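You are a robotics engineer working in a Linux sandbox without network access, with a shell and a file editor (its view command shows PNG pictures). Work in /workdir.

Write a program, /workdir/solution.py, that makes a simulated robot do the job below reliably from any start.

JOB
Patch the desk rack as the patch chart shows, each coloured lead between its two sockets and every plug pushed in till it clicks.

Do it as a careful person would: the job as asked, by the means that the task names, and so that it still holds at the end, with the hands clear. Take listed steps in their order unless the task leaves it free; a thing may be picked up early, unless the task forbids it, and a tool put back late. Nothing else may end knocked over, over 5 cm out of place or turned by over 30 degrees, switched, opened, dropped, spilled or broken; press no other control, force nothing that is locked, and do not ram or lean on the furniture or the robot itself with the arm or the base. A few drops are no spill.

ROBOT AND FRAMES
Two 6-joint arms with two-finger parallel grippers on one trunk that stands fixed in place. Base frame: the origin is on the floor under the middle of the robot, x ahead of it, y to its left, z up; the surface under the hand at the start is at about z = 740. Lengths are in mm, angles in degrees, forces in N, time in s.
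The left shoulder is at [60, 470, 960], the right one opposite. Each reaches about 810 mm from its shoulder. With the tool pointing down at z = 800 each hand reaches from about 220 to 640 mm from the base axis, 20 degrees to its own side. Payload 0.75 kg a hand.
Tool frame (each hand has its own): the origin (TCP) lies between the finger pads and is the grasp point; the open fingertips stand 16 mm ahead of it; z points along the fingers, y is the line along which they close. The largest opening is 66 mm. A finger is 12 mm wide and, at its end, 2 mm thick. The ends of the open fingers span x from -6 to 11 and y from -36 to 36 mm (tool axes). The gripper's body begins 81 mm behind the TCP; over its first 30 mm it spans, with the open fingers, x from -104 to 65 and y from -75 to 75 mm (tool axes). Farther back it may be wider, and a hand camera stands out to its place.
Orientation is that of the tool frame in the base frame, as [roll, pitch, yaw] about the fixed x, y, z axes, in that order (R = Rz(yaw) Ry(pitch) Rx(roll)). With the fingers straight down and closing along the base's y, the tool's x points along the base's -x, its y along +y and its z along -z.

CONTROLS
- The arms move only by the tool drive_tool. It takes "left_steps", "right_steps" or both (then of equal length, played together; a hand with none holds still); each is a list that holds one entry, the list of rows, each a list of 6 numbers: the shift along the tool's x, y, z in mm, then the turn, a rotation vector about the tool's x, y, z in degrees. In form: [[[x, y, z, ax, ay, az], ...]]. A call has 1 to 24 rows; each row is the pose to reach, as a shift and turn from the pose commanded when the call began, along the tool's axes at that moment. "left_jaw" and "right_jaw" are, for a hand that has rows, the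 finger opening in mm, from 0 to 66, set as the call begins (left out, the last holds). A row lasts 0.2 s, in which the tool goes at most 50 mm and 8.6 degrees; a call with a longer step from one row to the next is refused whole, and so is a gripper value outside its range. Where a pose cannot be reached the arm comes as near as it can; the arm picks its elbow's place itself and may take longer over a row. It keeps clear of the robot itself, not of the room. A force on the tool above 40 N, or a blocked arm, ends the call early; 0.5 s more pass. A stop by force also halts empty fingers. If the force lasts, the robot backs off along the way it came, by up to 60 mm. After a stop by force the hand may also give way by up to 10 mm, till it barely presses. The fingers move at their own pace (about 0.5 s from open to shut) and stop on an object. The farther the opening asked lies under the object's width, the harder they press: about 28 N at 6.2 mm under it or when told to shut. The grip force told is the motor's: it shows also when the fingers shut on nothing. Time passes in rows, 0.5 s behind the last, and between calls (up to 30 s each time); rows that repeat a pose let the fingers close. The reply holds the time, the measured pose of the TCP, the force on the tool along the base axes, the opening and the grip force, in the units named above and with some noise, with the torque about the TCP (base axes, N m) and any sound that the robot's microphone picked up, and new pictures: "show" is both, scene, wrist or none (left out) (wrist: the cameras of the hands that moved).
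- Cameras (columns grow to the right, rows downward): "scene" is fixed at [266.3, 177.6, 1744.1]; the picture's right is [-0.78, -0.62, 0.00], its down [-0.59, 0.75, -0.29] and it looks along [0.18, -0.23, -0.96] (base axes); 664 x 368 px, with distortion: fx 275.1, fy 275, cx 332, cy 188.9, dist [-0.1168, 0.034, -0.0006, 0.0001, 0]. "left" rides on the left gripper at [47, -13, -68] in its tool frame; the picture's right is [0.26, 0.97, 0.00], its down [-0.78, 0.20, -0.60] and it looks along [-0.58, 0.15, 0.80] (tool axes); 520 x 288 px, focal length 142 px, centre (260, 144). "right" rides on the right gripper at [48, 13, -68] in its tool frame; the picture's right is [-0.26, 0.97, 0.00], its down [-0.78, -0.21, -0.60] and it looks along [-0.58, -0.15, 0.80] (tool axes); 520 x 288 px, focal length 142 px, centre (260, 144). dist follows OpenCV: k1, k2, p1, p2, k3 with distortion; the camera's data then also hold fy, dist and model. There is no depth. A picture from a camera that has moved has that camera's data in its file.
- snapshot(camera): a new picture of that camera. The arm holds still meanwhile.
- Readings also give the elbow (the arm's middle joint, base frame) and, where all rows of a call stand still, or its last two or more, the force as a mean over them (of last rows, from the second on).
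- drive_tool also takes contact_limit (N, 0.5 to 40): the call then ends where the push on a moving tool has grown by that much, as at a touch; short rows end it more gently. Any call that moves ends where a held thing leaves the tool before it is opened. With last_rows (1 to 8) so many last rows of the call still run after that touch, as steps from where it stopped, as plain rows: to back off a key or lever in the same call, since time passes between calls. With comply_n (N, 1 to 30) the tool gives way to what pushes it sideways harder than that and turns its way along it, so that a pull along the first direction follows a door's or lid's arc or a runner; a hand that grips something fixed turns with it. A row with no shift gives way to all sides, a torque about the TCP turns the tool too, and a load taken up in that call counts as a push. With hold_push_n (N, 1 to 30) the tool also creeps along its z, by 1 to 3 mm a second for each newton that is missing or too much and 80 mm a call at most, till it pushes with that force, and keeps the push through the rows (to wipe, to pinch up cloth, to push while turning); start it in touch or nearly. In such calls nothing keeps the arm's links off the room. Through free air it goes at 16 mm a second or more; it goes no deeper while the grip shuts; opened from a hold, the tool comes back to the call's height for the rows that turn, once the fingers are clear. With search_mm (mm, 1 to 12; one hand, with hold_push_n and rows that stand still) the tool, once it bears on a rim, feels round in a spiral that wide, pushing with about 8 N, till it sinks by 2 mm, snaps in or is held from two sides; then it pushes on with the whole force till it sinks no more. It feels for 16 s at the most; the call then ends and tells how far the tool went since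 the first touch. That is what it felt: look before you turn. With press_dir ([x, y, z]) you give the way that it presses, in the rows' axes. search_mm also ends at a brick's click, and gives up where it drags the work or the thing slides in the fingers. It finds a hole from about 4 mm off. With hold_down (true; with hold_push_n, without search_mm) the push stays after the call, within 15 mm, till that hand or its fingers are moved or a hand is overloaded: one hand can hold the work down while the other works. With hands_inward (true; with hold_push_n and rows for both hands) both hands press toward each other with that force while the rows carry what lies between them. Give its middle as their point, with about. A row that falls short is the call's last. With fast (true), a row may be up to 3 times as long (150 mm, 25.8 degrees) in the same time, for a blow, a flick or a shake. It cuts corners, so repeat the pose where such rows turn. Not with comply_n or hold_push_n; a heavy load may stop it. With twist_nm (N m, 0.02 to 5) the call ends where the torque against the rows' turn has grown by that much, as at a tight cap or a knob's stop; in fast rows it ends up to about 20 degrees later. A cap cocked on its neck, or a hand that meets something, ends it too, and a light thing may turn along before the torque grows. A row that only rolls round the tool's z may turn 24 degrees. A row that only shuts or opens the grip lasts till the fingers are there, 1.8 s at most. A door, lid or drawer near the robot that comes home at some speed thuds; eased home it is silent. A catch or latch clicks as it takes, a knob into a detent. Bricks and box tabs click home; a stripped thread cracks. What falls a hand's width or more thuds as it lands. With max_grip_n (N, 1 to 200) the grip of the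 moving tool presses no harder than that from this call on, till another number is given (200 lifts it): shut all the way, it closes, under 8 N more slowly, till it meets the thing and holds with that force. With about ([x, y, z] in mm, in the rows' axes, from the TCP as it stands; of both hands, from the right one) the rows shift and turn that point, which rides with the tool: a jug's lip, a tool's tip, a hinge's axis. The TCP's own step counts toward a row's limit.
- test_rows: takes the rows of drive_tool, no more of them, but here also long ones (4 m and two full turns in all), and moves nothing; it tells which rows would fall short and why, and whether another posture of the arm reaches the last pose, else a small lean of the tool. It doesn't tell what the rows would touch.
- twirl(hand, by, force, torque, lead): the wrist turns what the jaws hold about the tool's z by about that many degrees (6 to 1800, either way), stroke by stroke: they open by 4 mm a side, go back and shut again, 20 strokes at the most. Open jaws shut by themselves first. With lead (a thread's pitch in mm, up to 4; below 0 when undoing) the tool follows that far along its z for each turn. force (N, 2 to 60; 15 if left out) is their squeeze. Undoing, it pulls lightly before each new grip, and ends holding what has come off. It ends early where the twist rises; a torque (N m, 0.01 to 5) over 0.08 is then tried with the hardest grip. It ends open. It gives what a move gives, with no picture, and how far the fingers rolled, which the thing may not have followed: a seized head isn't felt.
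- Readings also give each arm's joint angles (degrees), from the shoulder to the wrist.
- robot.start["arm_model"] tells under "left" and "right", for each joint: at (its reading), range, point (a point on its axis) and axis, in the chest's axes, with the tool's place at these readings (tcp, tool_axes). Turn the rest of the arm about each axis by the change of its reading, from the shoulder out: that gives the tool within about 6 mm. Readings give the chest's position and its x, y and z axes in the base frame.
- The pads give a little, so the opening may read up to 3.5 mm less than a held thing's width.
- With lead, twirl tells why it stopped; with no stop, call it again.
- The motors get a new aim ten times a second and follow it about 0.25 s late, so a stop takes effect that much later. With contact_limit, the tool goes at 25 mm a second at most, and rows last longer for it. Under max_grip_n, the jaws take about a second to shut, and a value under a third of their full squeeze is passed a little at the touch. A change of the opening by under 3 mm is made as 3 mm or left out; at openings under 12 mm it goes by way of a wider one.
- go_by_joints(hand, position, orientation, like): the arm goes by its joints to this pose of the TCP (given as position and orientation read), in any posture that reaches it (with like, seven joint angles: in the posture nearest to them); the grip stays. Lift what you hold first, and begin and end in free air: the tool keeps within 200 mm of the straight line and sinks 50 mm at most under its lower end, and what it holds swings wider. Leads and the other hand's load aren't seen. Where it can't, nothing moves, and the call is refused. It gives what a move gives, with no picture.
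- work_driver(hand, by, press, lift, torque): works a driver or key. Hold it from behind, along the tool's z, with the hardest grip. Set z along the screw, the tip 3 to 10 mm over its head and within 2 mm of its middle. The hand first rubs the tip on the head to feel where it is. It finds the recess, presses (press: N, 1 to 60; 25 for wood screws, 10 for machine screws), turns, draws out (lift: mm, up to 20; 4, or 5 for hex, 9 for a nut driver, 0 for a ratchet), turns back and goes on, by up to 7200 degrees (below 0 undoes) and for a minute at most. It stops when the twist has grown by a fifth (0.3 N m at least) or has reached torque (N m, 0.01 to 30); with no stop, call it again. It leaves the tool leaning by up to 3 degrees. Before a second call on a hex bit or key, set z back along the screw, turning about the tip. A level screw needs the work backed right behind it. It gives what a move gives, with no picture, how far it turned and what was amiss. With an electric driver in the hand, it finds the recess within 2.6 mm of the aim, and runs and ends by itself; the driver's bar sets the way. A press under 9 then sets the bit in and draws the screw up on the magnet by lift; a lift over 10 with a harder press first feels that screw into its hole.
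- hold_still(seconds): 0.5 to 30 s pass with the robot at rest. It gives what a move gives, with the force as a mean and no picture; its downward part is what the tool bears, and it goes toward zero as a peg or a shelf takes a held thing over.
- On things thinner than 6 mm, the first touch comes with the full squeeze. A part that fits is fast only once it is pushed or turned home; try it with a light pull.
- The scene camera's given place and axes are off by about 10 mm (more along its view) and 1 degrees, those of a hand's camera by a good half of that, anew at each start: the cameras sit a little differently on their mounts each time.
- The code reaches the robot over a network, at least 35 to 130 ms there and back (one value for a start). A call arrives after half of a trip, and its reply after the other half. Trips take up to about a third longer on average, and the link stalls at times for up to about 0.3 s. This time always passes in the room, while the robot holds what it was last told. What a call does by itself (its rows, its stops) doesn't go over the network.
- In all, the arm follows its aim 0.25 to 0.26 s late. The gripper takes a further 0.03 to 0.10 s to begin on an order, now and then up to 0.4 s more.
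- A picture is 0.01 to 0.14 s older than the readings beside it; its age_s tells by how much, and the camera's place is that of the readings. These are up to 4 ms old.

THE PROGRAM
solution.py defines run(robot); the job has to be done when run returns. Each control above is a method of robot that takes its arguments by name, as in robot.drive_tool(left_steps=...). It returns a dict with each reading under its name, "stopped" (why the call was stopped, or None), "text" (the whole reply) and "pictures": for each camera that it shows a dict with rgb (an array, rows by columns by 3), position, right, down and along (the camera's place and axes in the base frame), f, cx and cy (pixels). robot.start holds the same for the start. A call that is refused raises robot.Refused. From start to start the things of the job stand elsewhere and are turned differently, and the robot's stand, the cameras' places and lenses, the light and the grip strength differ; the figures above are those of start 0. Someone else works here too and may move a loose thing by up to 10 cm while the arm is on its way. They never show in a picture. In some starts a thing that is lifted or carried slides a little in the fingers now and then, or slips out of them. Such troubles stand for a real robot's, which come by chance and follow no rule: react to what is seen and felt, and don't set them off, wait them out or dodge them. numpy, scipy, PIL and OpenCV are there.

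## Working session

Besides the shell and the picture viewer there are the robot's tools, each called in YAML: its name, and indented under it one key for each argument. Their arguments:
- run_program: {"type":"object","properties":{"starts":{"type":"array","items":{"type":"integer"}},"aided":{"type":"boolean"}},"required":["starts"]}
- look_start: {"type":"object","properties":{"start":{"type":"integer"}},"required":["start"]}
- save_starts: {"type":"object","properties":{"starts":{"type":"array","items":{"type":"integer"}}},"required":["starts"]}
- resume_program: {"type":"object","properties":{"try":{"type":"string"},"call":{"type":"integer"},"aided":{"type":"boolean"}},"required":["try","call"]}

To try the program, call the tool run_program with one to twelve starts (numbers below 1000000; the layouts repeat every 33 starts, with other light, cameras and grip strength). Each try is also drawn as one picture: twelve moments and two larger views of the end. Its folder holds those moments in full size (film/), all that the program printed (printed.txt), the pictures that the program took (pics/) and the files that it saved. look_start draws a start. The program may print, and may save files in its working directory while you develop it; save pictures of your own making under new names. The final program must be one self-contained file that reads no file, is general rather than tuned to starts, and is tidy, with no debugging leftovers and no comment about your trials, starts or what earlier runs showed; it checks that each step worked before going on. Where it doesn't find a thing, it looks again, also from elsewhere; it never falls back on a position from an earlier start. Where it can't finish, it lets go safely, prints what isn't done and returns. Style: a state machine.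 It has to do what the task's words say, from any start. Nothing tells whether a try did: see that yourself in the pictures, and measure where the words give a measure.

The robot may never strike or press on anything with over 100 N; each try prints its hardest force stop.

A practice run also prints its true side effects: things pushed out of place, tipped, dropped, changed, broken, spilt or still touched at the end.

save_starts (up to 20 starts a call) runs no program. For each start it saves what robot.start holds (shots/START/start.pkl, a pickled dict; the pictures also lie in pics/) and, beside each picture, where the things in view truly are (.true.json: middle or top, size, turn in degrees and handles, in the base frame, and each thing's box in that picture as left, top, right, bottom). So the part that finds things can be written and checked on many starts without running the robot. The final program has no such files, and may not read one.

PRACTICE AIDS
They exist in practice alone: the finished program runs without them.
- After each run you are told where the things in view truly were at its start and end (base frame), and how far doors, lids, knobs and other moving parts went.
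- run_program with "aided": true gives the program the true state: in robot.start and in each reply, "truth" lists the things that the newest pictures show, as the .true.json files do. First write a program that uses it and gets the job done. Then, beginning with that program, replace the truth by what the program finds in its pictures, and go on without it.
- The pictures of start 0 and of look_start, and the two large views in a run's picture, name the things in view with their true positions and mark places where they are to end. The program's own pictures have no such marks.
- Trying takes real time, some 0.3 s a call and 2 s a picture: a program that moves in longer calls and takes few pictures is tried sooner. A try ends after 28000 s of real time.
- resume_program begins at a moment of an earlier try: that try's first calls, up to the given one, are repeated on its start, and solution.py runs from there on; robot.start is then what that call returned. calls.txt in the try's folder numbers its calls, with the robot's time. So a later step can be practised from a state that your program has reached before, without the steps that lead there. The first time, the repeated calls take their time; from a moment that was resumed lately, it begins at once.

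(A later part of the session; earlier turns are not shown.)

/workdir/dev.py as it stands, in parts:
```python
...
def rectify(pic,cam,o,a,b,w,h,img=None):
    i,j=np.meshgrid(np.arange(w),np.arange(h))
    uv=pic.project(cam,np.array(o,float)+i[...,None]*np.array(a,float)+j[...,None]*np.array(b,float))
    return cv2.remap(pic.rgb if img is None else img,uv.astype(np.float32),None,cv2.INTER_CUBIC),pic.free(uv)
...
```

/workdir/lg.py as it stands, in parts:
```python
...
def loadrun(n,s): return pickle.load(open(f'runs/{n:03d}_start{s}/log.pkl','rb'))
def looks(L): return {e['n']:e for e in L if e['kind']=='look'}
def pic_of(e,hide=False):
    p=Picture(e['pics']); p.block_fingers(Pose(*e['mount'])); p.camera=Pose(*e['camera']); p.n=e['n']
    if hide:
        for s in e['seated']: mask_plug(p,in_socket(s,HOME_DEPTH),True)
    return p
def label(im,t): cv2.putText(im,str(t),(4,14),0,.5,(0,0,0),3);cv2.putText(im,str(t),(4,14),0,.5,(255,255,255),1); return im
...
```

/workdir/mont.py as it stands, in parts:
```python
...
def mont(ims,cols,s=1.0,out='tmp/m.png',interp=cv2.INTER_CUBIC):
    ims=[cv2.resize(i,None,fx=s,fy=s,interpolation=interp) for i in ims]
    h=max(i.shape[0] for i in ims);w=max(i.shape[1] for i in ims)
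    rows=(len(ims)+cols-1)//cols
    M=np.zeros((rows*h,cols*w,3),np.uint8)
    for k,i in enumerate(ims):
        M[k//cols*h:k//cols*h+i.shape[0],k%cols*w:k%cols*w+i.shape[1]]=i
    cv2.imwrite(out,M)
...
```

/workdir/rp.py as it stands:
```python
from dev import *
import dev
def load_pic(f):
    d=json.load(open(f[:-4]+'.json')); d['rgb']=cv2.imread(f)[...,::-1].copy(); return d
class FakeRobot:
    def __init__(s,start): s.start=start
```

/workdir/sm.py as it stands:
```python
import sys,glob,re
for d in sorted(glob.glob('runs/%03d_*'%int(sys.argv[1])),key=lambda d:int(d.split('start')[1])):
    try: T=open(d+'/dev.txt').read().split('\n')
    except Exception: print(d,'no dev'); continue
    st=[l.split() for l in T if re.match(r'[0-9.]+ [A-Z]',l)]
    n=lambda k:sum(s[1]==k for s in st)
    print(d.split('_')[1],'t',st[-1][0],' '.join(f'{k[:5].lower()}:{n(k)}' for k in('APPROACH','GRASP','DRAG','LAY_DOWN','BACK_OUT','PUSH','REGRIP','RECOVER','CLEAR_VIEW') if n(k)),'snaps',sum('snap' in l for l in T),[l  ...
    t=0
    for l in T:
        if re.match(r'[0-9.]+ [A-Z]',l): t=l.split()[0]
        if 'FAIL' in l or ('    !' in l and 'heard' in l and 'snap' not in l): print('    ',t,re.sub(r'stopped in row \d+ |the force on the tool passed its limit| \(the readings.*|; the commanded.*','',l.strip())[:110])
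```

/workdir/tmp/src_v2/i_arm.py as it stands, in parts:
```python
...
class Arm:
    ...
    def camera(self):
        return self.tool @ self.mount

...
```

run_program:
  starts: [0,28,29,31,13,22,1,23,26,14,6,4]
  aided: true

```text
start 0: the program ran to its end; ended at 970 s after 362 calls; force stops 1, the hardest at 40 N; side effects: none; picture: runs/014_start0/film.png
truly, at the start (base frame, mm): red patch lead middle [356.0, 104.0, 744.0]; red patch plug middle [482.0, 100.0, 747.0], turned -104.0 degrees; red patch plug middle [469.0, 49.0, 747.0], turned -104.0 degrees; yellow patch lead middle [345.0, 232.0, 744.0]; yellow patch plug middle [469.0, 208.0, 747.0], turned -113.0 degrees; yellow patch plug middle [449.0, 160.0, 747.0], turned -113.0 degrees; blue patch lead middle [362.0, -219.0, 744.0]; blue patch plug middle [488.0, -202.0, 747.0], turned -94.0 degrees; blue patch plug middle [484.0, -254.0, 747.0], turned -94.0 degrees; white patch lead middle [343.0, -17.0, 744.0]; white patch plug middle [463.0, -57.0, 747.0], turned -120.0 degrees; white patch plug middle [437.0, -102.0, 747.0], turned -120.0 degrees; green patch lead middle [356.0, -354.0, 744.0]; green patch plug middle [481.0, -331.0, 747.0], turned -91.0 degrees; green patch plug middle [479.0, -383.0, 747.0], turned -91.0 degrees
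truly, at the end (base frame, mm): red patch lead middle [414.0, 215.0, 762.0]; red patch plug middle [537.0, 250.0, 774.0], turned -90.0 degrees; red patch plug middle [537.0, 184.0, 774.0], turned -90.0 degrees; yellow patch lead middle [424.0, 70.0, 762.0]; yellow patch plug middle [537.0, 40.0, 774.0], turned -90.0 degrees; yellow patch plug middle [537.0, 115.0, 774.0], turned -89.0 degrees; blue patch lead middle [442.0, -104.0, 772.0]; blue patch plug middle [537.0, -10.0, 773.0], turned -89.0 degrees; blue patch plug middle [537.0, -236.0, 774.0], turned -89.0 degrees; white patch lead middle [427.0, -180.0, 769.0]; white patch plug middle [537.0, -61.0, 774.0], turned -88.0 degrees; white patch plug middle [537.0, -303.0, 773.0], turned -91.0 degrees; green patch lead middle [380.0, -366.0, 750.0]; green patch plug middle [426.0, -242.0, 747.0], turned -40.0 degrees; green patch plug middle [537.0, -370.0, 774.0], turned -90.0 degrees
Not done or not confirmed: red plug in socket 2, red plug in socket 3, yellow plug in socket 4, yellow plug in socket 5, blue plug in socket 6, white

start 28: the program ran to its end; ended at 1041 s after 400 calls; force stops 0; side effects: none; picture: runs/014_start28/film.png
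truly, at the start (base frame, mm): red patch lead middle [311.0, 166.0, 744.0]; red patch plug middle [437.0, 152.0, 747.0], turned -108.0 degrees; red patch plug middle [421.0, 103.0, 747.0], turned -108.0 degrees; yellow patch lead middle [347.0, 296.0, 744.0]; yellow patch plug middle [469.0, 264.0, 747.0], turned -116.0 degrees; yellow patch plug middle [446.0, 218.0, 747.0], turned -116.0 degrees; blue patch lead middle [295.0, -179.0, 745.0]; blue patch plug middle [418.0, -132.0, 747.0], turned -79.0 degrees; blue patch plug middle [417.0, -191.0, 747.0], turned -84.0 degrees; white patch lead middle [325.0, 24.0, 744.0]; white patch plug middle [451.0, 32.0, 747.0], turned -98.0 degrees; white patch plug middle [444.0, -19.0, 747.0], turned -98.0 degrees; green patch lead middle [308.0, -266.0, 745.0]; green patch plug middle [428.0, -263.0, 747.0], turned -101.0 degrees; green patch plug middle [432.0, -312.0, 747.0], turned -101.0 degrees
truly, at the end (base frame, mm): red patch lead middle [414.0, 267.0, 762.0]; red patch plug middle [537.0, 300.0, 774.0], turned -90.0 degrees; red patch plug middle [537.0, 234.0, 774.0], turned -90.0 degrees; yellow patch lead middle [414.0, 127.0, 761.0]; yellow patch plug middle [537.0, 166.0, 774.0], turned -90.0 degrees; yellow patch plug middle [537.0, 90.0, 774.0], turned -90.0 degrees; blue patch lead middle [425.0, -77.0, 768.0]; blue patch plug middle [537.0, 39.0, 774.0], turned -88.0 degrees; blue patch plug middle [537.0, -185.0, 774.0], turned -92.0 degrees; white patch lead middle [428.0, -128.0, 769.0]; white patch plug middle [537.0, -11.0, 774.0], turned -89.0 degrees; white patch plug middle [537.0, -253.0, 774.0], turned -91.0 degrees; green patch lead middle [433.0, -190.0, 764.0]; green patch plug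 middle [537.0, -61.0, 774.0], turned -88.0 degrees; green patch plug middle [536.0, -319.0, 774.0], turned -92.0 degrees
All leads are patched.

start 29: the program ran to its end; ended at 928 s after 348 calls; force stops 0; side effects: none; picture: runs/014_start29/film.png
truly, at the start (base frame, mm): red patch lead middle [316.0, 67.0, 744.0]; red patch plug middle [434.0, 113.0, 747.0], turned -81.0 degrees; red patch plug middle [442.0, 62.0, 747.0], turned -80.0 degrees; yellow patch lead middle [352.0, 250.0, 744.0]; yellow patch plug middle [465.0, 306.0, 747.0], turned -76.0 degrees; yellow patch plug middle [478.0, 256.0, 747.0], turned -75.0 degrees; blue patch lead middle [304.0, -154.0, 744.0]; blue patch plug middle [427.0, -127.0, 747.0], turned -89.0 degrees; blue patch plug middle [428.0, -179.0, 747.0], turned -89.0 degrees; white patch lead middle [362.0, 28.0, 749.0]; white patch plug middle [489.0, 10.0, 747.0], turned -112.0 degrees; white patch plug middle [470.0, -38.0, 747.0], turned -112.0 degrees; green patch lead middle [346.0, -334.0, 744.0]; green patch plug middle [451.0, -263.0, 747.0], turned -68.0 degrees; green patch plug middle [471.0, -311.0, 747.0], turned -67.0 degrees
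truly, at the end (base frame, mm): red patch lead middle [414.0, 268.0, 761.0]; red patch plug middle [537.0, 300.0, 774.0], turned -90.0 degrees; red patch plug middle [537.0, 234.0, 774.0], turned -90.0 degrees; yellow patch lead middle [424.0, 120.0, 763.0]; yellow patch plug middle [537.0, 90.0, 774.0], turned -91.0 degrees; yellow patch plug middle [537.0, 166.0, 774.0], turned -89.0 degrees; blue patch lead middle [425.0, -74.0, 766.0]; blue patch plug middle [537.0, 39.0, 774.0], turned -88.0 degrees; blue patch plug middle [537.0, -185.0, 774.0], turned -92.0 degrees; white patch lead middle [446.0, -115.0, 798.0]; white patch plug middle [537.0, -10.0, 774.0], turned -89.0 degrees; white patch plug middle [537.0, -253.0, 774.0], turned -91.0 degrees; green patch lead middle [433.0, -191.0, 769.0]; green patch plug middle [537.0, -61.0, 774.0], turned -88.0 degrees; green patch plug middle [537.0, -319.0, 774.0], turned -92.0 degrees
All leads are patched.

start 31: the program ran to its end; ended at 834 s after 321 calls; force stops 0; side effects: none; picture: runs/014_start31/film.png
truly, at the start (base frame, mm): red patch lead middle [307.0, 147.0, 744.0]; red patch plug middle [434.0, 152.0, 747.0], turned -100.0 degrees; red patch plug middle [425.0, 101.0, 747.0], turned -100.0 degrees; yellow patch lead middle [363.0, 271.0, 744.0]; yellow patch plug middle [489.0, 282.0, 747.0], turned -97.0 degrees; yellow patch plug middle [483.0, 230.0, 747.0], turned -97.0 degrees; blue patch lead middle [329.0, -81.0, 744.0]; blue patch plug middle [449.0, -124.0, 747.0], turned -122.0 degrees; blue patch plug middle [419.0, -167.0, 747.0], turned -121.0 degrees; white patch lead middle [336.0, -54.0, 747.0]; white patch plug middle [452.0, -15.0, 747.0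], turned -84.0 degrees; white patch plug middle [463.0, -56.0, 748.0], turned -81.0 degrees; green patch lead middle [338.0, -318.0, 744.0]; green patch plug middle [444.0, -249.0, 747.0], turned -69.0 degrees; green patch plug middle [463.0, -297.0, 747.0], turned -68.0 degrees
truly, at the end (base frame, mm): red patch lead middle [413.0, 268.0, 763.0]; red patch plug middle [537.0, 300.0, 774.0], turned -90.0 degrees; red patch plug middle [536.0, 234.0, 774.0], turned -90.0 degrees; yellow patch lead middle [414.0, 127.0, 762.0]; yellow patch plug middle [537.0, 166.0, 774.0], turned -90.0 degrees; yellow patch plug middle [537.0, 90.0, 774.0], turned -90.0 degrees; blue patch lead middle [425.0, -76.0, 764.0]; blue patch plug middle [537.0, 39.0, 774.0], turned -88.0 degrees; blue patch plug middle [537.0, -185.0, 774.0], turned -91.0 degrees; white patch lead middle [428.0, -128.0, 765.0]; white patch plug middle [537.0, -11.0, 774.0], turned -88.0 degrees; white patch plug middle [536.0, -253.0, 774.0], turned -92.0 degrees; green patch lead middle [433.0, -188.0, 766.0]; green patch plug middle [537.0, -60.0, 774.0], turned -89.0 degrees; green patch plug middle [537.0, -319.0, 774.0], turned -92.0 degrees
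All leads are patched.

start 13: the program ran to its end; ended at 910 s after 321 calls; force stops 0; side effects: none; picture: runs/014_start13/film.png
truly, at the start (base frame, mm): red patch lead middle [296.0, 143.0, 744.0]; red patch plug middle [422.0, 159.0, 747.0], turned -94.0 degrees; red patch plug middle [418.0, 108.0, 747.0], turned -94.0 degrees; yellow patch lead middle [326.0, 323.0, 744.0]; yellow patch plug middle [452.0, 326.0, 747.0], turned -100.0 degrees; yellow patch plug middle [443.0, 275.0, 747.0], turned -100.0 degrees; blue patch lead middle [307.0, -138.0, 746.0]; blue patch plug middle [432.0, -113.0, 747.0], turned -91.0 degrees; blue patch plug middle [429.0, -167.0, 747.0], turned -91.0 degrees; white patch lead middle [359.0, 17.0, 744.0]; white patch plug middle [477.0, 61.0, 747.0], turned -82.0 degrees; white patch plug middle [485.0, 9.0, 747.0], turned -82.0 degrees; green patch lead middle [313.0, -234.0, 745.0]; green patch plug middle [437.0, -254.0, 747.0], turned -110.0 degrees; green patch plug middle [420.0, -302.0, 747.0], turned -110.0 degrees
truly, at the end (base frame, mm): red patch lead middle [414.0, 266.0, 763.0]; red patch plug middle [537.0, 300.0, 774.0], turned -90.0 degrees; red patch plug middle [537.0, 234.0, 774.0], turned -90.0 degrees; yellow patch lead middle [414.0, 127.0, 761.0]; yellow patch plug middle [537.0, 166.0, 774.0], turned -90.0 degrees; yellow patch plug middle [537.0, 90.0, 774.0], turned -91.0 degrees; blue patch lead middle [425.0, -72.0, 769.0]; blue patch plug middle [537.0, 39.0, 774.0], turned -88.0 degrees; blue patch plug middle [537.0, -185.0, 773.0], turned -92.0 degrees; white patch lead middle [429.0, -134.0, 763.0]; white patch plug middle [537.0, -11.0, 774.0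], turned -88.0 degrees; white patch plug middle [537.0, -253.0, 774.0], turned -92.0 degrees; green patch lead middle [392.0, -314.0, 752.0]; green patch plug middle [482.0, -242.0, 747.0], turned -69.0 degrees; green patch plug middle [537.0, -320.0, 774.0], turned -90.0 degrees
Not done or not confirmed: red plug in socket 2, red plug in socket 3, yellow plug in socket 4, yellow plug in socket 5, blue plug in socket 6, white

start 22: the program ran to its end; ended at 831 s after 317 calls; force stops 0; side effects: none; picture: runs/014_start22/film.png
truly, at the start (base frame, mm): red patch lead middle [322.0, 151.0, 744.0]; red patch plug middle [448.0, 148.0, 747.0], turned -104.0 degrees; red patch plug middle [436.0, 97.0, 747.0], turned -103.0 degrees; yellow patch lead middle [279.0, 310.0, 743.0]; yellow patch plug middle [399.0, 271.0, 747.0], turned -120.0 degrees; yellow patch plug middle [374.0, 226.0, 747.0], turned -120.0 degrees; blue patch lead middle [304.0, -172.0, 745.0]; blue patch plug middle [423.0, -131.0, 747.0], turned -83.0 degrees; blue patch plug middle [431.0, -181.0, 747.0], turned -83.0 degrees; white patch lead middle [320.0, -48.0, 744.0]; white patch plug middle [445.0, -28.0, 747.0], turned -93.0 degrees; white patch plug middle [443.0, -80.0, 747.0], turned -93.0 degrees; green patch lead middle [300.0, -243.0, 745.0]; green patch plug middle [421.0, -280.0, 747.0], turned -119.0 degrees; green patch plug middle [396.0, -326.0, 747.0], turned -119.0 degrees
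truly, at the end (base frame, mm): red patch lead middle [414.0, 268.0, 761.0]; red patch plug middle [537.0, 300.0, 774.0], turned -90.0 degrees; red patch plug middle [537.0, 234.0, 774.0], turned -90.0 degrees; yellow patch lead middle [424.0, 120.0, 762.0]; yellow patch plug middle [537.0, 91.0, 774.0], turned -91.0 degrees; yellow patch plug middle [536.0, 165.0, 773.0], turned -89.0 degrees; blue patch lead middle [426.0, -76.0, 764.0]; blue patch plug middle [537.0, 39.0, 774.0], turned -88.0 degrees; blue patch plug middle [537.0, -185.0, 774.0], turned -92.0 degrees; white patch lead middle [429.0, -128.0, 768.0]; white patch plug middle [537.0, -11.0, 774.0], turned -88.0 degrees; white patch plug middle [537.0, -253.0, 774.0], turned -91.0 degrees; green patch lead middle [433.0, -190.0, 764.0]; green patch plug middle [537.0, -61.0, 774.0], turned -89.0 degrees; green patch plug middle [537.0, -319.0, 774.0], turned -92.0 degrees
All leads are patched.

start 1: the program ran to its end; ended at 1117 s after 420 calls; force stops 0; side effects: none; picture: runs/014_start1/film.png
truly, at the start (base frame, mm): red patch lead middle [296.0, 206.0, 745.0]; red patch plug middle [419.0, 211.0, 747.0], turned -98.0 degrees; red patch plug middle [417.0, 164.0, 747.0], turned -99.0 degrees; yellow patch lead middle [335.0, 286.0, 745.0]; yellow patch plug middle [457.0, 319.0, 747.0], turned -86.0 degrees; yellow patch plug middle [461.0, 269.0, 747.0], turned -87.0 degrees; blue patch lead middle [345.0, -96.0, 744.0]; blue patch plug middle [459.0, -41.0, 747.0], turned -77.0 degrees; blue patch plug middle [471.0, -92.0, 747.0], turned -76.0 degrees; white patch lead middle [360.0, 78.0, 744.0]; white patch plug middle [481.0, 115.0, 747.0], turned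 -85.0 degrees; white patch plug middle [485.0, 63.0, 747.0], turned -85.0 degrees; green patch lead middle [350.0, -302.0, 744.0]; green patch plug middle [452.0, -227.0, 747.0], turned -65.0 degrees; green patch plug middle [474.0, -274.0, 747.0], turned -65.0 degrees
truly, at the end (base frame, mm): red patch lead middle [421.0, 291.0, 787.0]; red patch plug middle [537.0, 350.0, 774.0], turned -90.0 degrees; red patch plug middle [537.0, 284.0, 774.0], turned -90.0 degrees; yellow patch lead middle [424.0, 172.0, 764.0]; yellow patch plug middle [537.0, 140.0, 774.0], turned -91.0 degrees; yellow patch plug middle [537.0, 215.0, 774.0], turned -89.0 degrees; blue patch lead middle [425.0, -26.0, 770.0]; blue patch plug middle [537.0, 89.0, 774.0], turned -87.0 degrees; blue patch plug middle [537.0, -135.0, 774.0], turned -92.0 degrees; white patch lead middle [454.0, -60.0, 794.0]; white patch plug middle [537.0, 40.0, 774.0], turned -90.0 degrees; white patch plug middle [536.0, -204.0, 774.0], turned -91.0 degrees; green patch lead middle [433.0, -140.0, 768.0]; green patch plug middle [537.0, -11.0, 774.0], turned -88.0 degrees; green patch plug middle [537.0, -269.0, 774.0], turned -92.0 degrees
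All leads are patched.

start 23: the program ran to its end; ended at 907 s after 356 calls; force stops 0; side effects: none; picture: runs/014_start23/film.png
truly, at the start (base frame, mm): red patch lead middle [316.0, 120.0, 744.0]; red patch plug middle [442.0, 131.0, 747.0], turned -97.0 degrees; red patch plug middle [436.0, 79.0, 747.0], turned -97.0 degrees; yellow patch lead middle [335.0, 252.0, 744.0]; yellow patch plug middle [459.0, 278.0, 747.0], turned -90.0 degrees; yellow patch plug middle [459.0, 226.0, 747.0], turned -90.0 degrees; blue patch lead middle [339.0, -219.0, 744.0]; blue patch plug middle [461.0, -184.0, 747.0], turned -86.0 degrees; blue patch plug middle [465.0, -236.0, 747.0], turned -86.0 degrees; white patch lead middle [318.0, -93.0, 744.0]; white patch plug middle [424.0, -24.0, 747.0], turned -69.0 degrees; white patch plug middle [443.0, -73.0, 747.0], turned -69.0 degrees; green patch lead middle [367.0, -387.0, 744.0]; green patch plug middle [491.0, -361.0, 747.0], turned -90.0 degrees; green patch plug middle [491.0, -413.0, 747.0], turned -90.0 degrees
truly, at the end (base frame, mm): red patch lead middle [414.0, 216.0, 762.0]; red patch plug middle [537.0, 250.0, 774.0], turned -90.0 degrees; red patch plug middle [537.0, 184.0, 774.0], turned -90.0 degrees; yellow patch lead middle [414.0, 77.0, 762.0]; yellow patch plug middle [537.0, 116.0, 774.0], turned -90.0 degrees; yellow patch plug middle [537.0, 40.0, 774.0], turned -90.0 degrees; blue patch lead middle [425.0, -125.0, 761.0]; blue patch plug middle [536.0, -11.0, 774.0], turned -88.0 degrees; blue patch plug middle [537.0, -235.0, 774.0], turned -92.0 degrees; white patch lead middle [428.0, -178.0, 762.0]; white patch plug middle [537.0, -61.0, 774.0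], turned -88.0 degrees; white patch plug middle [536.0, -303.0, 774.0], turned -92.0 degrees; green patch lead middle [432.0, -240.0, 763.0]; green patch plug middle [537.0, -111.0, 774.0], turned -88.0 degrees; green patch plug middle [537.0, -369.0, 774.0], turned -92.0 degrees
All leads are patched.

start 26: the program ran to its end; ended at 820 s after 323 calls; force stops 0; side effects: none; picture: runs/014_start26/film.png
truly, at the start (base frame, mm): red patch lead middle [323.0, 84.0, 746.0]; red patch plug middle [444.0, 117.0, 747.0], turned -87.0 degrees; red patch plug middle [449.0, 73.0, 748.0], turned -84.0 degrees; yellow patch lead middle [318.0, 251.0, 744.0]; yellow patch plug middle [433.0, 304.0, 747.0], turned -77.0 degrees; yellow patch plug middle [445.0, 253.0, 747.0], turned -77.0 degrees; blue patch lead middle [321.0, -142.0, 746.0]; blue patch plug middle [447.0, -116.0, 747.0], turned -89.0 degrees; blue patch plug middle [443.0, -166.0, 747.0], turned -90.0 degrees; white patch lead middle [367.0, 8.0, 744.0]; white patch plug middle [491.0, 29.0, 747.0], turned -92.0 degrees; white patch plug middle [489.0, -23.0, 747.0], turned -92.0 degrees; green patch lead middle [344.0, -200.0, 744.0]; green patch plug middle [465.0, -237.0, 747.0], turned -119.0 degrees; green patch plug middle [440.0, -282.0, 747.0], turned -119.0 degrees
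truly, at the end (base frame, mm): red patch lead middle [414.0, 268.0, 761.0]; red patch plug middle [537.0, 300.0, 774.0], turned -90.0 degrees; red patch plug middle [537.0, 234.0, 774.0], turned -90.0 degrees; yellow patch lead middle [424.0, 118.0, 762.0]; yellow patch plug middle [537.0, 90.0, 774.0], turned -91.0 degrees; yellow patch plug middle [537.0, 166.0, 774.0], turned -89.0 degrees; blue patch lead middle [426.0, -76.0, 763.0]; blue patch plug middle [537.0, 39.0, 774.0], turned -88.0 degrees; blue patch plug middle [537.0, -185.0, 774.0], turned -91.0 degrees; white patch lead middle [429.0, -130.0, 762.0]; white patch plug middle [537.0, -11.0, 774.0], turned -89.0 degrees; white patch plug middle [537.0, -254.0, 774.0], turned -91.0 degrees; green patch lead middle [433.0, -190.0, 766.0]; green patch plug middle [537.0, -61.0, 774.0], turned -88.0 degrees; green patch plug middle [537.0, -319.0, 774.0], turned -92.0 degrees
All leads are patched.

start 14: the program ran to its end; ended at 816 s after 320 calls; force stops 0; side effects: none; picture: runs/014_start14/film.png
truly, at the start (base frame, mm): red patch lead middle [334.0, 165.0, 744.0]; red patch plug middle [460.0, 153.0, 747.0], turned -107.0 degrees; red patch plug middle [445.0, 103.0, 747.0], turned -107.0 degrees; yellow patch lead middle [326.0, 340.0, 744.0]; yellow patch plug middle [452.0, 324.0, 747.0], turned -109.0 degrees; yellow patch plug middle [435.0, 275.0, 747.0], turned -109.0 degrees; blue patch lead middle [320.0, -91.0, 745.0]; blue patch plug middle [447.0, -86.0, 747.0], turned -98.0 degrees; blue patch plug middle [439.0, -131.0, 747.0], turned -98.0 degrees; white patch lead middle [333.0, 3.0, 744.0]; white patch plug middle [458.0, 23.0, 747.0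], turned -93.0 degrees; white patch plug middle [456.0, -29.0, 747.0], turned -93.0 degrees; green patch lead middle [333.0, -280.0, 744.0]; green patch plug middle [450.0, -233.0, 747.0], turned -80.0 degrees; green patch plug middle [459.0, -284.0, 747.0], turned -80.0 degrees
truly, at the end (base frame, mm): red patch lead middle [414.0, 266.0, 762.0]; red patch plug middle [537.0, 300.0, 774.0], turned -90.0 degrees; red patch plug middle [537.0, 234.0, 774.0], turned -90.0 degrees; yellow patch lead middle [414.0, 128.0, 763.0]; yellow patch plug middle [537.0, 166.0, 774.0], turned -90.0 degrees; yellow patch plug middle [537.0, 90.0, 774.0], turned -91.0 degrees; blue patch lead middle [426.0, -76.0, 763.0]; blue patch plug middle [537.0, 39.0, 774.0], turned -88.0 degrees; blue patch plug middle [537.0, -185.0, 774.0], turned -91.0 degrees; white patch lead middle [429.0, -130.0, 762.0]; white patch plug middle [537.0, -11.0, 774.0], turned -89.0 degrees; white patch plug middle [537.0, -254.0, 774.0], turned -90.0 degrees; green patch lead middle [432.0, -189.0, 766.0]; green patch plug middle [537.0, -61.0, 774.0], turned -88.0 degrees; green patch plug middle [537.0, -319.0, 774.0], turned -92.0 degrees
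All leads are patched.

start 6: the program ran to its end; ended at 839 s after 325 calls; force stops 0; side effects: none; picture: runs/014_start6/film.png
truly, at the start (base frame, mm): red patch lead middle [290.0, 161.0, 745.0]; red patch plug middle [410.0, 120.0, 747.0], turned -120.0 degrees; red patch plug middle [387.0, 83.0, 747.0], turned -118.0 degrees; yellow patch lead middle [310.0, 220.0, 745.0]; yellow patch plug middle [402.0, 304.0, 747.0], turned -61.0 degrees; yellow patch plug middle [431.0, 260.0, 747.0], turned -59.0 degrees; blue patch lead middle [292.0, -141.0, 744.0]; blue patch plug middle [418.0, -129.0, 747.0], turned -96.0 degrees; blue patch plug middle [412.0, -180.0, 747.0], turned -96.0 degrees; white patch lead middle [312.0, 10.0, 744.0]; white patch plug middle [438.0, 15.0, 747.0], turned -100.0 degrees; white patch plug middle [429.0, -36.0, 747.0], turned -100.0 degrees; green patch lead middle [366.0, -257.0, 744.0]; green patch plug middle [492.0, -245.0, 747.0], turned -97.0 degrees; green patch plug middle [486.0, -296.0, 747.0], turned -96.0 degrees
truly, at the end (base frame, mm): red patch lead middle [443.0, 213.0, 767.0]; red patch plug middle [537.0, 299.0, 774.0], turned -87.0 degrees; red patch plug middle [537.0, 234.0, 774.0], turned -90.0 degrees; yellow patch lead middle [421.0, 136.0, 771.0]; yellow patch plug middle [537.0, 90.0, 774.0], turned -91.0 degrees; yellow patch plug middle [537.0, 167.0, 775.0], turned -92.0 degrees; blue patch lead middle [425.0, -76.0, 765.0]; blue patch plug middle [537.0, 39.0, 774.0], turned -88.0 degrees; blue patch plug middle [537.0, -185.0, 774.0], turned -91.0 degrees; white patch lead middle [429.0, -129.0, 765.0]; white patch plug middle [537.0, -11.0, 774.0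], turned -88.0 degrees; white patch plug middle [537.0, -253.0, 774.0], turned -91.0 degrees; green patch lead middle [432.0, -190.0, 767.0]; green patch plug middle [537.0, -61.0, 774.0], turned -88.0 degrees; green patch plug middle [537.0, -319.0, 774.0], turned -92.0 degrees
All leads are patched.

start 4: the program ran to its end; ended at 878 s after 329 calls; force stops 0; side effects: none; picture: runs/014_start4/film.png
truly, at the start (base frame, mm): red patch lead middle [316.0, 148.0, 746.0]; red patch plug middle [438.0, 170.0, 747.0], turned -92.0 degrees; red patch plug middle [441.0, 114.0, 747.0], turned -94.0 degrees; yellow patch lead middle [337.0, 240.0, 745.0]; yellow patch plug middle [450.0, 295.0, 747.0], turned -76.0 degrees; yellow patch plug middle [460.0, 257.0, 747.0], turned -71.0 degrees; blue patch lead middle [324.0, -90.0, 744.0]; blue patch plug middle [449.0, -110.0, 747.0], turned -111.0 degrees; blue patch plug middle [431.0, -158.0, 747.0], turned -111.0 degrees; white patch lead middle [322.0, 24.0, 744.0]; white patch plug middle [442.0, 64.0, 747.0], turned -84.0 degrees; white patch plug middle [448.0, 12.0, 747.0], turned -83.0 degrees; green patch lead middle [264.0, -271.0, 743.0]; green patch plug middle [389.0, -255.0, 747.0], turned -94.0 degrees; green patch plug middle [385.0, -306.0, 747.0], turned -94.0 degrees
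truly, at the end (base frame, mm): red patch lead middle [418.0, 244.0, 778.0]; red patch plug middle [536.0, 300.0, 774.0], turned -89.0 degrees; red patch plug middle [537.0, 234.0, 774.0], turned -89.0 degrees; yellow patch lead middle [403.0, 162.0, 768.0]; yellow patch plug middle [460.0, 107.0, 750.0], turned -164.0 degrees; yellow patch plug middle [536.0, 91.0, 774.0], turned 88.0 degrees; blue patch lead middle [425.0, -76.0, 761.0]; blue patch plug middle [537.0, 39.0, 773.0], turned -87.0 degrees; blue patch plug middle [536.0, -185.0, 774.0], turned -92.0 degrees; white patch lead middle [429.0, -130.0, 762.0]; white patch plug middle [537.0, -11.0, 774.0], turned -88.0 degrees; white patch plug middle [537.0, -254.0, 774.0], turned -91.0 degrees; green patch lead middle [438.0, -189.0, 766.0]; green patch plug middle [537.0, -319.0, 774.0], turned -91.0 degrees; green patch plug middle [537.0, -61.0, 774.0], turned -88.0 degrees
Not done or not confirmed: red plug in socket 2, red plug in socket 3, yellow plug in socket 4, yellow plug in socket 5, blue plug in socket 6, white
```

```bash
cd /workdir; python od.py 14; python sm.py 14
```

```text
start0 t965 Not done or not confirmed: red plug in s
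     y274~412 y228~362 r163>1 r150/-48>2 g-271~-266 g-322>11 g-225~-268 g-231~-268 b-193>9 w-34~-48 w-0>6 b-131>5 w-64>10 g-232!slip@718 D:g-229 g-195/50!F@791 D:g-192/48 y362>3 y356/57>4!none@965
start1 t1111 All leads are patched.
     y279~412 y235~362 r192/-38>1 r146/-59>2 g-273~-266 g-312>11 g-227~-268 g-234~-268 b-135!slip@466 b-139>9 w22~-48 w71>6 b-90~-92 b-91~-92 b-90>5 w-58>10 g-234>7 y398/40>3 y298!slip@1015 y97>4
start4 t874 Not done or not confirmed: red plug in s
     r180~412 r157/-44~362 g-295~-368 g-243>11 b-143>9 w22~-48 w69>6 b-93>5 w-64>10 g-384>7 y304>4 D:y188/76 D:y72 D:y27 D:y109 r247/47>2 r299/33>1!none@874
start6 t833 All leads are patched.
     y308~412 y247~362 r318>1 r129/-71>2 g-285>11 g-239~-365 b-169>9 w-24~-48 w22>6 b-90>5 w-64>10 g-369/-53>7 y356>3 y372/60>4
start13 t906 Not done or not confirmed: red plug in s
     r171~449 r144/-60~399 g-287>11 g-233~-268 g-229/34~-268 b-165/52>9 w18~-48 w67>6 b-79/46>5 w-50>10 D:g-154/37!shut@606 D:g-164/34 y288>4 y275/54>3 r399>2 r418/54>1!none@906
start14 t810 All leads are patched.
     r167~449 r143/-58~399 g-276>11 b-119>9 w-18~-48 w33>6 b-83>5 w-57~-108 g-218>7 w-110>10 y290>4 y272/53>3 r397>2 r419/54>1
start22 t826 All leads are patched.
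     y288~412 y247/-39~362 r161>1 r133/-56>2 g-309>11 g-215~-268 g-223/35~-268 b-196/47>9 w-17>6 b-109/37>5 w-71>10 g-141/48>7 y362>3 y352/54>4
start23 t901 All leads are patched.
     r192~448 r163/-53~398 g-301~-260 g-351>11 b-177>9 w-18~-48 w31>6 b-107>5 w-64~-108 g-242>7 w-105>10 y286>4 y282/54>3 r393>2 r417/53>1
start26 t814 All leads are patched.
     y311~412 y275~362 r127>1 r136/-55>2 g-265>11 b-161>9 w-12~-48 w38>6 b-91>5 w-61~-108 g-229>7 w-109>10 y360>3 y353/56>4
start28 t1036 All leads are patched.
     r167!slip@86 r169~410 r133/-52~360 g-300>11 g-231~-268 g-230/35~-268 b-172/50>9 w-7~-48 w-28~-48 w39>6 b-89/37>5 w-48!slip@614 w-54>10 g-142/41>7 y235>4!home@800 y248/40>3 r353>2 r405/47>1
start29 t922 All leads are patched.
     y312~412 y276~362 r121>1 r129/-58>2 g-307>11 g-232~-268 g-236~-268 b-169>9 w-23~-48 w28>6 b-91>5 w-57>10 D:g-230 g-223/44>7 y361>3 y353/56>4
start31 t828 All leads are patched.
     r164~410 r133/-52~360 g-292>11 g-220~-268 g-224~-268 b-149>9 w-9>6 b-71>5 w-46>10 D:g-222 g-203/37>7 y242>4 y247/40>3 r353>2 r403/46>1
start0 t 964.8 appro:19 grasp:17 drag:2 lay_d:6 push:9 recov:2 snaps 9 ['cpu 184.862351988']
     718.5 FAIL lift ended early: (right hand): the held thing left the tool
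     791.0 FAIL enter ended early: (right hand):  at 40 N
     964.8 FAIL No plug that is still wanted shows on the desk.
start1 t 1111.0 appro:20 grasp:20 lay_d:8 back_:2 push:11 recov:2 snaps 10 ['cpu 210.787974419']
     466.0 FAIL lift ended early: (right hand): the held thing left the tool
     1015.3 FAIL push ended early: (left hand): the held thing left the tool
start4 t 873.5 appro:17 grasp:13 drag:4 lay_d:4 push:9 snaps 9 ['cpu 169.370990766']
     873.5 FAIL No plug that is still wanted shows on the desk.
start6 t 833.0 appro:14 grasp:14 lay_d:4 push:10 snaps 10 ['cpu 153.591634733']
start13 t 905.9 appro:18 grasp:14 drag:2 lay_d:5 push:9 snaps 9 ['cpu 184.148090142']
     605.9 FAIL the fingers shut to 0.0 mm on its cable
     905.9 FAIL No plug that is still wanted shows on the desk.
start14 t 809.8 appro:14 grasp:14 lay_d:4 push:10 snaps 10 ['cpu 153.103671546']
start22 t 825.7 appro:14 grasp:14 lay_d:4 back_:1 push:10 snaps 10 ['cpu 154.034766656']
start23 t 901.2 appro:15 grasp:15 lay_d:5 back_:3 push:10 snaps 10 ['cpu 159.37282825']
start26 t 814.0 appro:14 grasp:14 lay_d:4 push:10 snaps 10 ['cpu 149.74202529000002']
start28 t 1035.5 appro:18 grasp:18 lay_d:6 push:11 regri:1 recov:2 snaps 10 ['cpu 195.15273539199998']
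     86.1 FAIL lift ended early: (left hand): the held thing left the tool
     613.6 FAIL lift ended early: (right hand): the held thing left the tool
     800.4 FAIL it isn't home
start29 t 921.9 appro:16 grasp:15 drag:1 lay_d:5 push:10 snaps 10 ['cpu 165.817460299']
start31 t 827.8 appro:15 grasp:14 drag:1 lay_d:4 push:10 snaps 10 ['cpu 146.090541847']
```

```bash
cd /workdir && grep -n "loose" runs/014_start4/dev.txt | cut -c1-260; grep -n "loose" runs/014_start6/dev.txt | head -5 | cut -c1-260; cat tl.py
```

```text
21:  loose [15, 16] r(-75,121,-4) r(-77,177,-4) y(-58,280,19) y(-67,315,14) b(-68,-114,-20) b(-86,-161,-20) w(-67,27,7) w(-73,78,6) g(-127,-248,-5) g(-131,-301,-5)
34:  loose [21, 22] r(-69,445,40) r(-93,118,-44) y(-71,349,21) y(-50,304,-9) b(-86,-161,-20) b(-68,-113,-21) w(-73,79,8) w(-67,27,8) g(-127,-249,-5) g(-131,-300,-3)
47:  loose [27, 28] r(-64,436,16) r(-50,373,10) y(-76,276,-31) y(-71,323,-3) b(-86,-161,-20) b(-68,-113,-21) w(-73,79,7) w(-67,27,8) g(-127,-248,-5) g(-131,-305,-9)
60:  loose [33, 34] r(-64,435,15) r(-51,374,11) y(-71,324,-3) y(-76,278,-29) b(-69,-115,-21) b(-88,-165,-22) w(-67,26,7) w(-73,78,7) g(-57,-370,-7) g(-108,-222,25)
88:  loose [43, 44] r(-64,435,16) r(-50,374,11) y(-71,323,-3) y(-76,275,-32) b(-87,-161,-20) b(-68,-112,-20) w(-73,79,7) w(-67,27,8) g(-32,-400,-16)
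116:  loose [53, 54] r(-64,435,16) r(-51,373,10) y(-77,276,-32) y(-71,323,-4) b(-41,-74,22) w(-73,78,6) w(-67,27,7) g(-33,-401,-17)
129:  loose [59, 60] r(-64,435,15) r(-51,374,12) y(-71,323,-3) y(-77,275,-32) b(-42,-73,23) w(-73,82,15) w(-51,-57,-11) g(-33,-399,-16)
160:  loose [69, 70] r(-63,435,16) r(-50,373,10) y(-72,322,-4) y(-76,277,-30) b(-41,-74,22) g(-33,-402,-18) w(-22,-71,-7)
189:  loose [79, 80] r(-64,436,16) r(-50,373,10) y(-76,277,-31) y(-71,324,-3) g(-35,-400,-17) w(-18,-77,-12)
217:  loose [89, 90] r(-63,435,16) r(-50,373,10) y(-71,324,-3) y(-75,276,-31) g(-34,-401,-17)
245:  loose [99, 100] r(-64,436,16) r(-51,373,10) y(-76,277,-31) y(-72,322,-5)
272:  loose [109, 110] r(-110,274,86) r(-168,298,87) y(-88,166,-68)
288:  loose [113, 114] r(-158,291,82) r(-158,234,87) y(-2,79,6)
296:  loose [117, 118] r(-102,286,65) r(-121,226,72) y(-17,12,-14)
304:  loose [121, 122] r(-79,347,61) r(-97,296,66) y(-13,98,-11)
312:  loose [125, 126] r(-33,328,41) r(-50,289,49) y(-38,72,-31)
340:  loose [135, 136] r(-30,328,33) y(-51,82,-48)
368:  loose [145, 146] y(-73,90,-56)
21:  loose [15, 16] r(-110,110,-30) r(-134,74,-28) y(-90,291,31) y(-119,334,29) b(-103,-174,-7) b(-97,-122,-6) w(-78,17,-10) w(-86,-34,-9) g(-23,-239,-6) g(-29,-292,-7)
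34:  loose [21, 22] r(-110,161,-38) r(-140,67,-41) y(-68,436,30) y(-53,240,-8) b(-97,-120,-5) b(-103,-173,-5) w(-86,-34,-9) w(-78,17,-10) g(-24,-239,-6) g(-29,-291,-7)
47:  loose [27, 28] r(-74,317,-6) r(-150,79,-55) y(-71,426,11) y(-55,367,6) b(-103,-173,-5) b(-98,-120,-5) w(-86,-33,-8) w(-77,18,-9) g(-29,-291,-6) g(-23,-239,-6)
77:  loose [37, 38] r(-157,76,-71) y(-70,424,10) y(-56,371,12) b(-103,-170,-3) b(-97,-122,-6) w(-86,-34,-9) w(-77,17,-9) g(-29,-291,-6) g(-23,-239,-7)
105:  loose [47, 48] y(-71,431,18) y(-55,376,21) b(-103,-173,-5) b(-97,-122,-6) w(-85,-34,-9) w(-77,17,-9) g(-23,-240,-7) g(-30,-291,-7)
import sys,re
n,s,t0,t1=int(sys.argv[1]),sys.argv[2],float(sys.argv[3]),float(sys.argv[4]); pat=sys.argv[5] if len(sys.argv)>5 else '.'; t=0
for l in open('runs/%03d_start%s/dev.txt'%(n,s)):
    if re.match(r'[0-9.]+ [A-Z]',l): t=float(l.split()[0])
    if t0<=t<=t1 and re.search(pat,l) and not re.search(r"\['stops so far[^']*'\]",l): print(re.sub(r'\s+',' ',l).replace('[ ','[').replace(' ]',']').replace('the commanded pose is now the measured one','').replace('(the readings are from after the stop)','')[:190])
```

```bash
cd /workdir && cat > tv.py <<'E'
"""top views of the surveys: tv.py RUN START "n,n,.." ymax ymin cols"""
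from lg import *
def top(L,n,y1,y0,s=1.0):
    K=looks(L); out=None
    w=int((y1-y0)*s); h=int(350*s); best=np.full((h,w),1e9); out=np.zeros((h,w,3),np.float32)
    for m in (n,n+1):
        p=pic_of(K[m]); im,free=rectify(p,p.camera,[20,y1,4],[0,-1/s,0],[-1/s,0,0],w,h)
        d=np.abs(y1-np.arange(w)/s-p.camera.p[1])[None]+1000*(~free)
        out[d<best]=im[d<best]; best=np.minimum(best,d)
    return label(np.clip(out[...,::-1],0,255).astype(np.uint8).copy(),'%d %s'%(n,K[n]['rep']['time']))
if __name__=='__main__':
    a=sys.argv; ims=[]
    for part in a[2].split('/'):
        s,ns=part.split(':'); L=loadrun(int(a[1]),int(s))
        ims+=[top(L,n,float(a[3]),float(a[4]),float(a[6]) if len(a)>6 else 1.0) for n in eval('['+ns+']')]
    mont(ims,int(a[5]))
E
python tv.py 14 "4:15,21,27,109/6:15,21,27,37" 520 0 4 0.85
```

```text
(no output)
```

View /workdir/tmp/m.png

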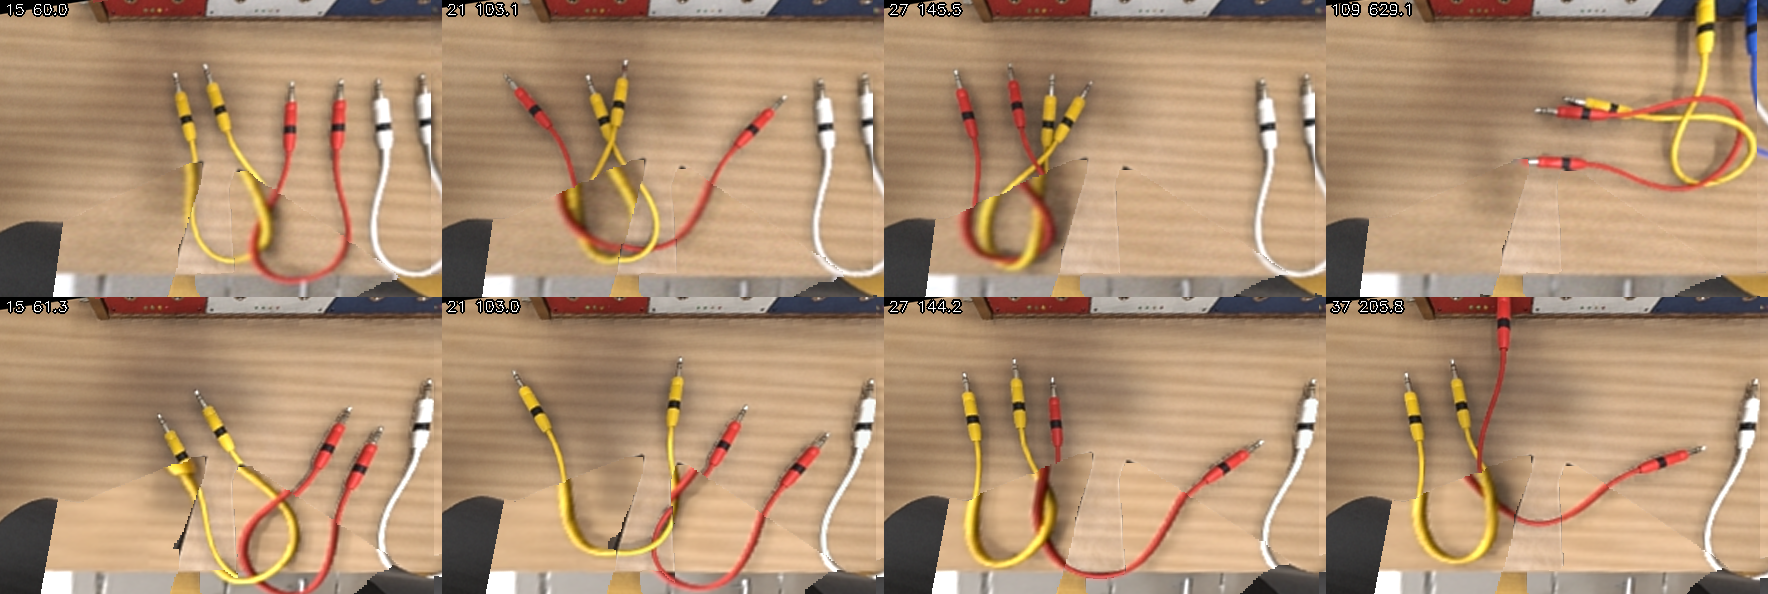

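```bash
cd /workdir && python tl.py 14 1 590 790 'loose|GRASP|free_spot|PUSH|CARRY|LAY|FAIL'; echo; python tl.py 14 1 985 1111 'loose|GRASP|free_spot|PUSH|CARRY|LAY|FAIL|press|!|BACK|RECOV|WITH'; echo; python tl.py 14 28 60 100 'see|GRASP|LIFT|FAIL|!|way_up';  python tl.py 14 28 590 620 'see|GRASP|LIFT|FAIL|!|way_up'
```

```text
596.5 CARRY 
608.8 PUSH tip [6.26 0.03 0.34] F [-5.7 9.3 -0.3] roll 0 
 loose [106, 107] y(-72,465,40) y(-13,437,39) b(-49,-62,29) g(-54,-208,28) w(-32,-61,-7) 
641.7 GRASP right blue->5 cost 0.00 obs 0.00 behind 42 spot -92 at [-49.42 -65.23] yaw 27 
653.4 LAY_DOWN 
 free_spot -92.0 (array([-52.17, -78.38, 6.8]), 14) 
 loose [112, 113] y(-74,467,43) y(-13,437,39) b(-45,-68,24) g(-54,-207,30) w(-11,-66,-9) 
681.2 GRASP right blue->5 cost 0.00 obs 0.00 behind 42 spot -92 at [-45.65 -69.83] yaw 23 
692.6 LAY_DOWN 
 free_spot -92.0 (array([-52.17, -78.38, 6.8]), 14) 
 loose [118, 119] y(-71,465,39) y(-13,436,39) b(-48,-67,22) g(-54,-207,29) w(-10,-64,-8) 
721.9 GRASP right blue->5 cost 0.61 obs 0.00 behind 66 spot None at [-49.27 -68.95] yaw 22 
734.1 CARRY 
752.7 PUSH tip [6.26 0.65 -1.92] F [-2.4 -5.8 2.6] roll 40 
 loose [128, 129] y(-72,466,41) y(-13,436,39) g(-54,-208,29) w(-9,-64,-7) 
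788.3 GRASP right white->10 cost 0.15 obs 0.00 behind 49 spot None at [-10.36 -65.12] yaw -7 

998.1 BACK_OUT tip [-0.14 -1.92 -6.8] F [-10.6 1.7 -0.4] roll 0 
1015.3 PUSH tip [6.6 -1.8 0.51] F [0.1 -2.4 -0.3] roll 0 
 press 5 [7.84 -1.14 -0.13] F [-9. 5.5 2.3] 12.2 False 
 press 9 [11.54 -0.04 2.04] F [-10.7 4.5 1.6] 12.2 False 
 press 13 [14.65 0.77 2.02] F [-16.5 3. 1.8] 12.4 False 
 press 16 [16.08 -0.17 0.74] F [-20.8 4.5 2.6] 12.2 False 
 press 18.5 [19.1 -0.07 1.22] F [-23. 3.6 2.8] 12.4 False 
 press 21 [25.28 -0.62 3.36] F [-19.5 3. 1.7] 12.2 False 
 ! 1024.1 ['stopped in row 3 (left hand): the held thing left the tool; '] 
 FAIL push ended early: stopped in row 3 (left hand): the held thing left the tool;  
1024.1 RECOVER 
1024.1 WITHDRAW 
 loose [173, 174] y(-83,95,169) 
1038.4 GRASP left yellow->4 cost 0.00 obs 0.00 behind 42 spot None at [9.82 95.42] yaw -2 
1052.2 CARRY 
1062.6 PUSH tip [6.3 -0.58 -0.41] F [-1.9 -1.3 -0.3] roll 0 
 press 5 [6.8 -0.37 -0.3] F [-8.9 4.2 1.4] 12.2 False 
 press 9 [9.84 0.05 0.37] F [-10.8 4.1 1.5] 12.2 False 
 press 13 [14.25 0.33 2.19] F [-16.8 5.6 2.4] 12.2 False 
 press 16 [16.84 0.76 0.41] F [-22.2 5.1 3.3] 12.2 False 
 press 18.5 [22.07 0.35 1.25] F [-18.6 3. 0.3] 12.2 False 
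 ! 1070.0 ['heard: snap'] 
 press 21 [25.89 0.4 0.72] F [-24.1 1.8 0.6] 12.2 True 
1075.1 WITHDRAW 

 see 17 (0, 0.0) red like 0.95 83 tip [-80.42 150.25 7.81] ax [-17.88 -0.05] inhand [19.18 -0.7 78.15] [-1.35 23.9] w 66.0 
75.8 GRASP left red->1 cost 0.24 obs 0.00 behind 42 spot 410 at [-80.42 150.25] yaw -18 
 see 18 (0, 0.0) red like 0.97 83 tip [-80.63 150.44 7.55] ax [-17.92 -0.51] inhand [36.89 0.54 41.89] [0. 24.17] w 24.0 
 see 19 (0, 0.0) red like 0.97 83 tip [-80.47 150.39 7.86] ax [-17.86 -0.5] inhand [38.2 -0.45 27.89] [-0.1 24.86] w 24.0 
86.1 LIFT 
 way_up [0 0 0] bite 5.8 
 ! 88.8 ['stopped in row 7 (left hand): the held thing left the tool; '] 
 FAIL lift ended early: stopped in row 7 (left hand): the held thing left the tool;  
 see 22 (0, 0.0) red like 0.95 81 tip [-81.2 153.32 7.74] ax [-17.41 0.6] inhand [16.55 -1.36 79.52] [-1.8 23.72] w 66.0 
 see 98 (39, 0.33) white like 0.84 80 tip [-18.73 -52.51 6.34] ax [-5.06 -1.71] inhand [11.4 0.91 79.63] [0.61 31.56] w 65.6 
605.0 GRASP right white->10 cost 0.01 obs 0.00 behind 42 spot None at [-18.73 -52.51] yaw -5 
 see 99 (24, 0.34) white like 0.85 81 tip [-18.55 -52.42 6.15] ax [-4.91 -1.49] inhand [31.86 1.18 48.71] [0.04 31.66] w 24.0 
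 see 100 (18, 0.29) white like 0.82 82 tip [-18.66 -52.23 6.2] ax [-4.87 -1.39] inhand [39.01 0. 33.42] [-0.38 31.44] w 24.0 
613.6 LIFT 
 way_up [0 0 0] bite 6.1 
 ! 616.4 ['stopped in row 8 (right hand): the held thing left the tool; '] 
 FAIL lift ended early: stopped in row 8 (right hand): the held thing left the tool;  
```

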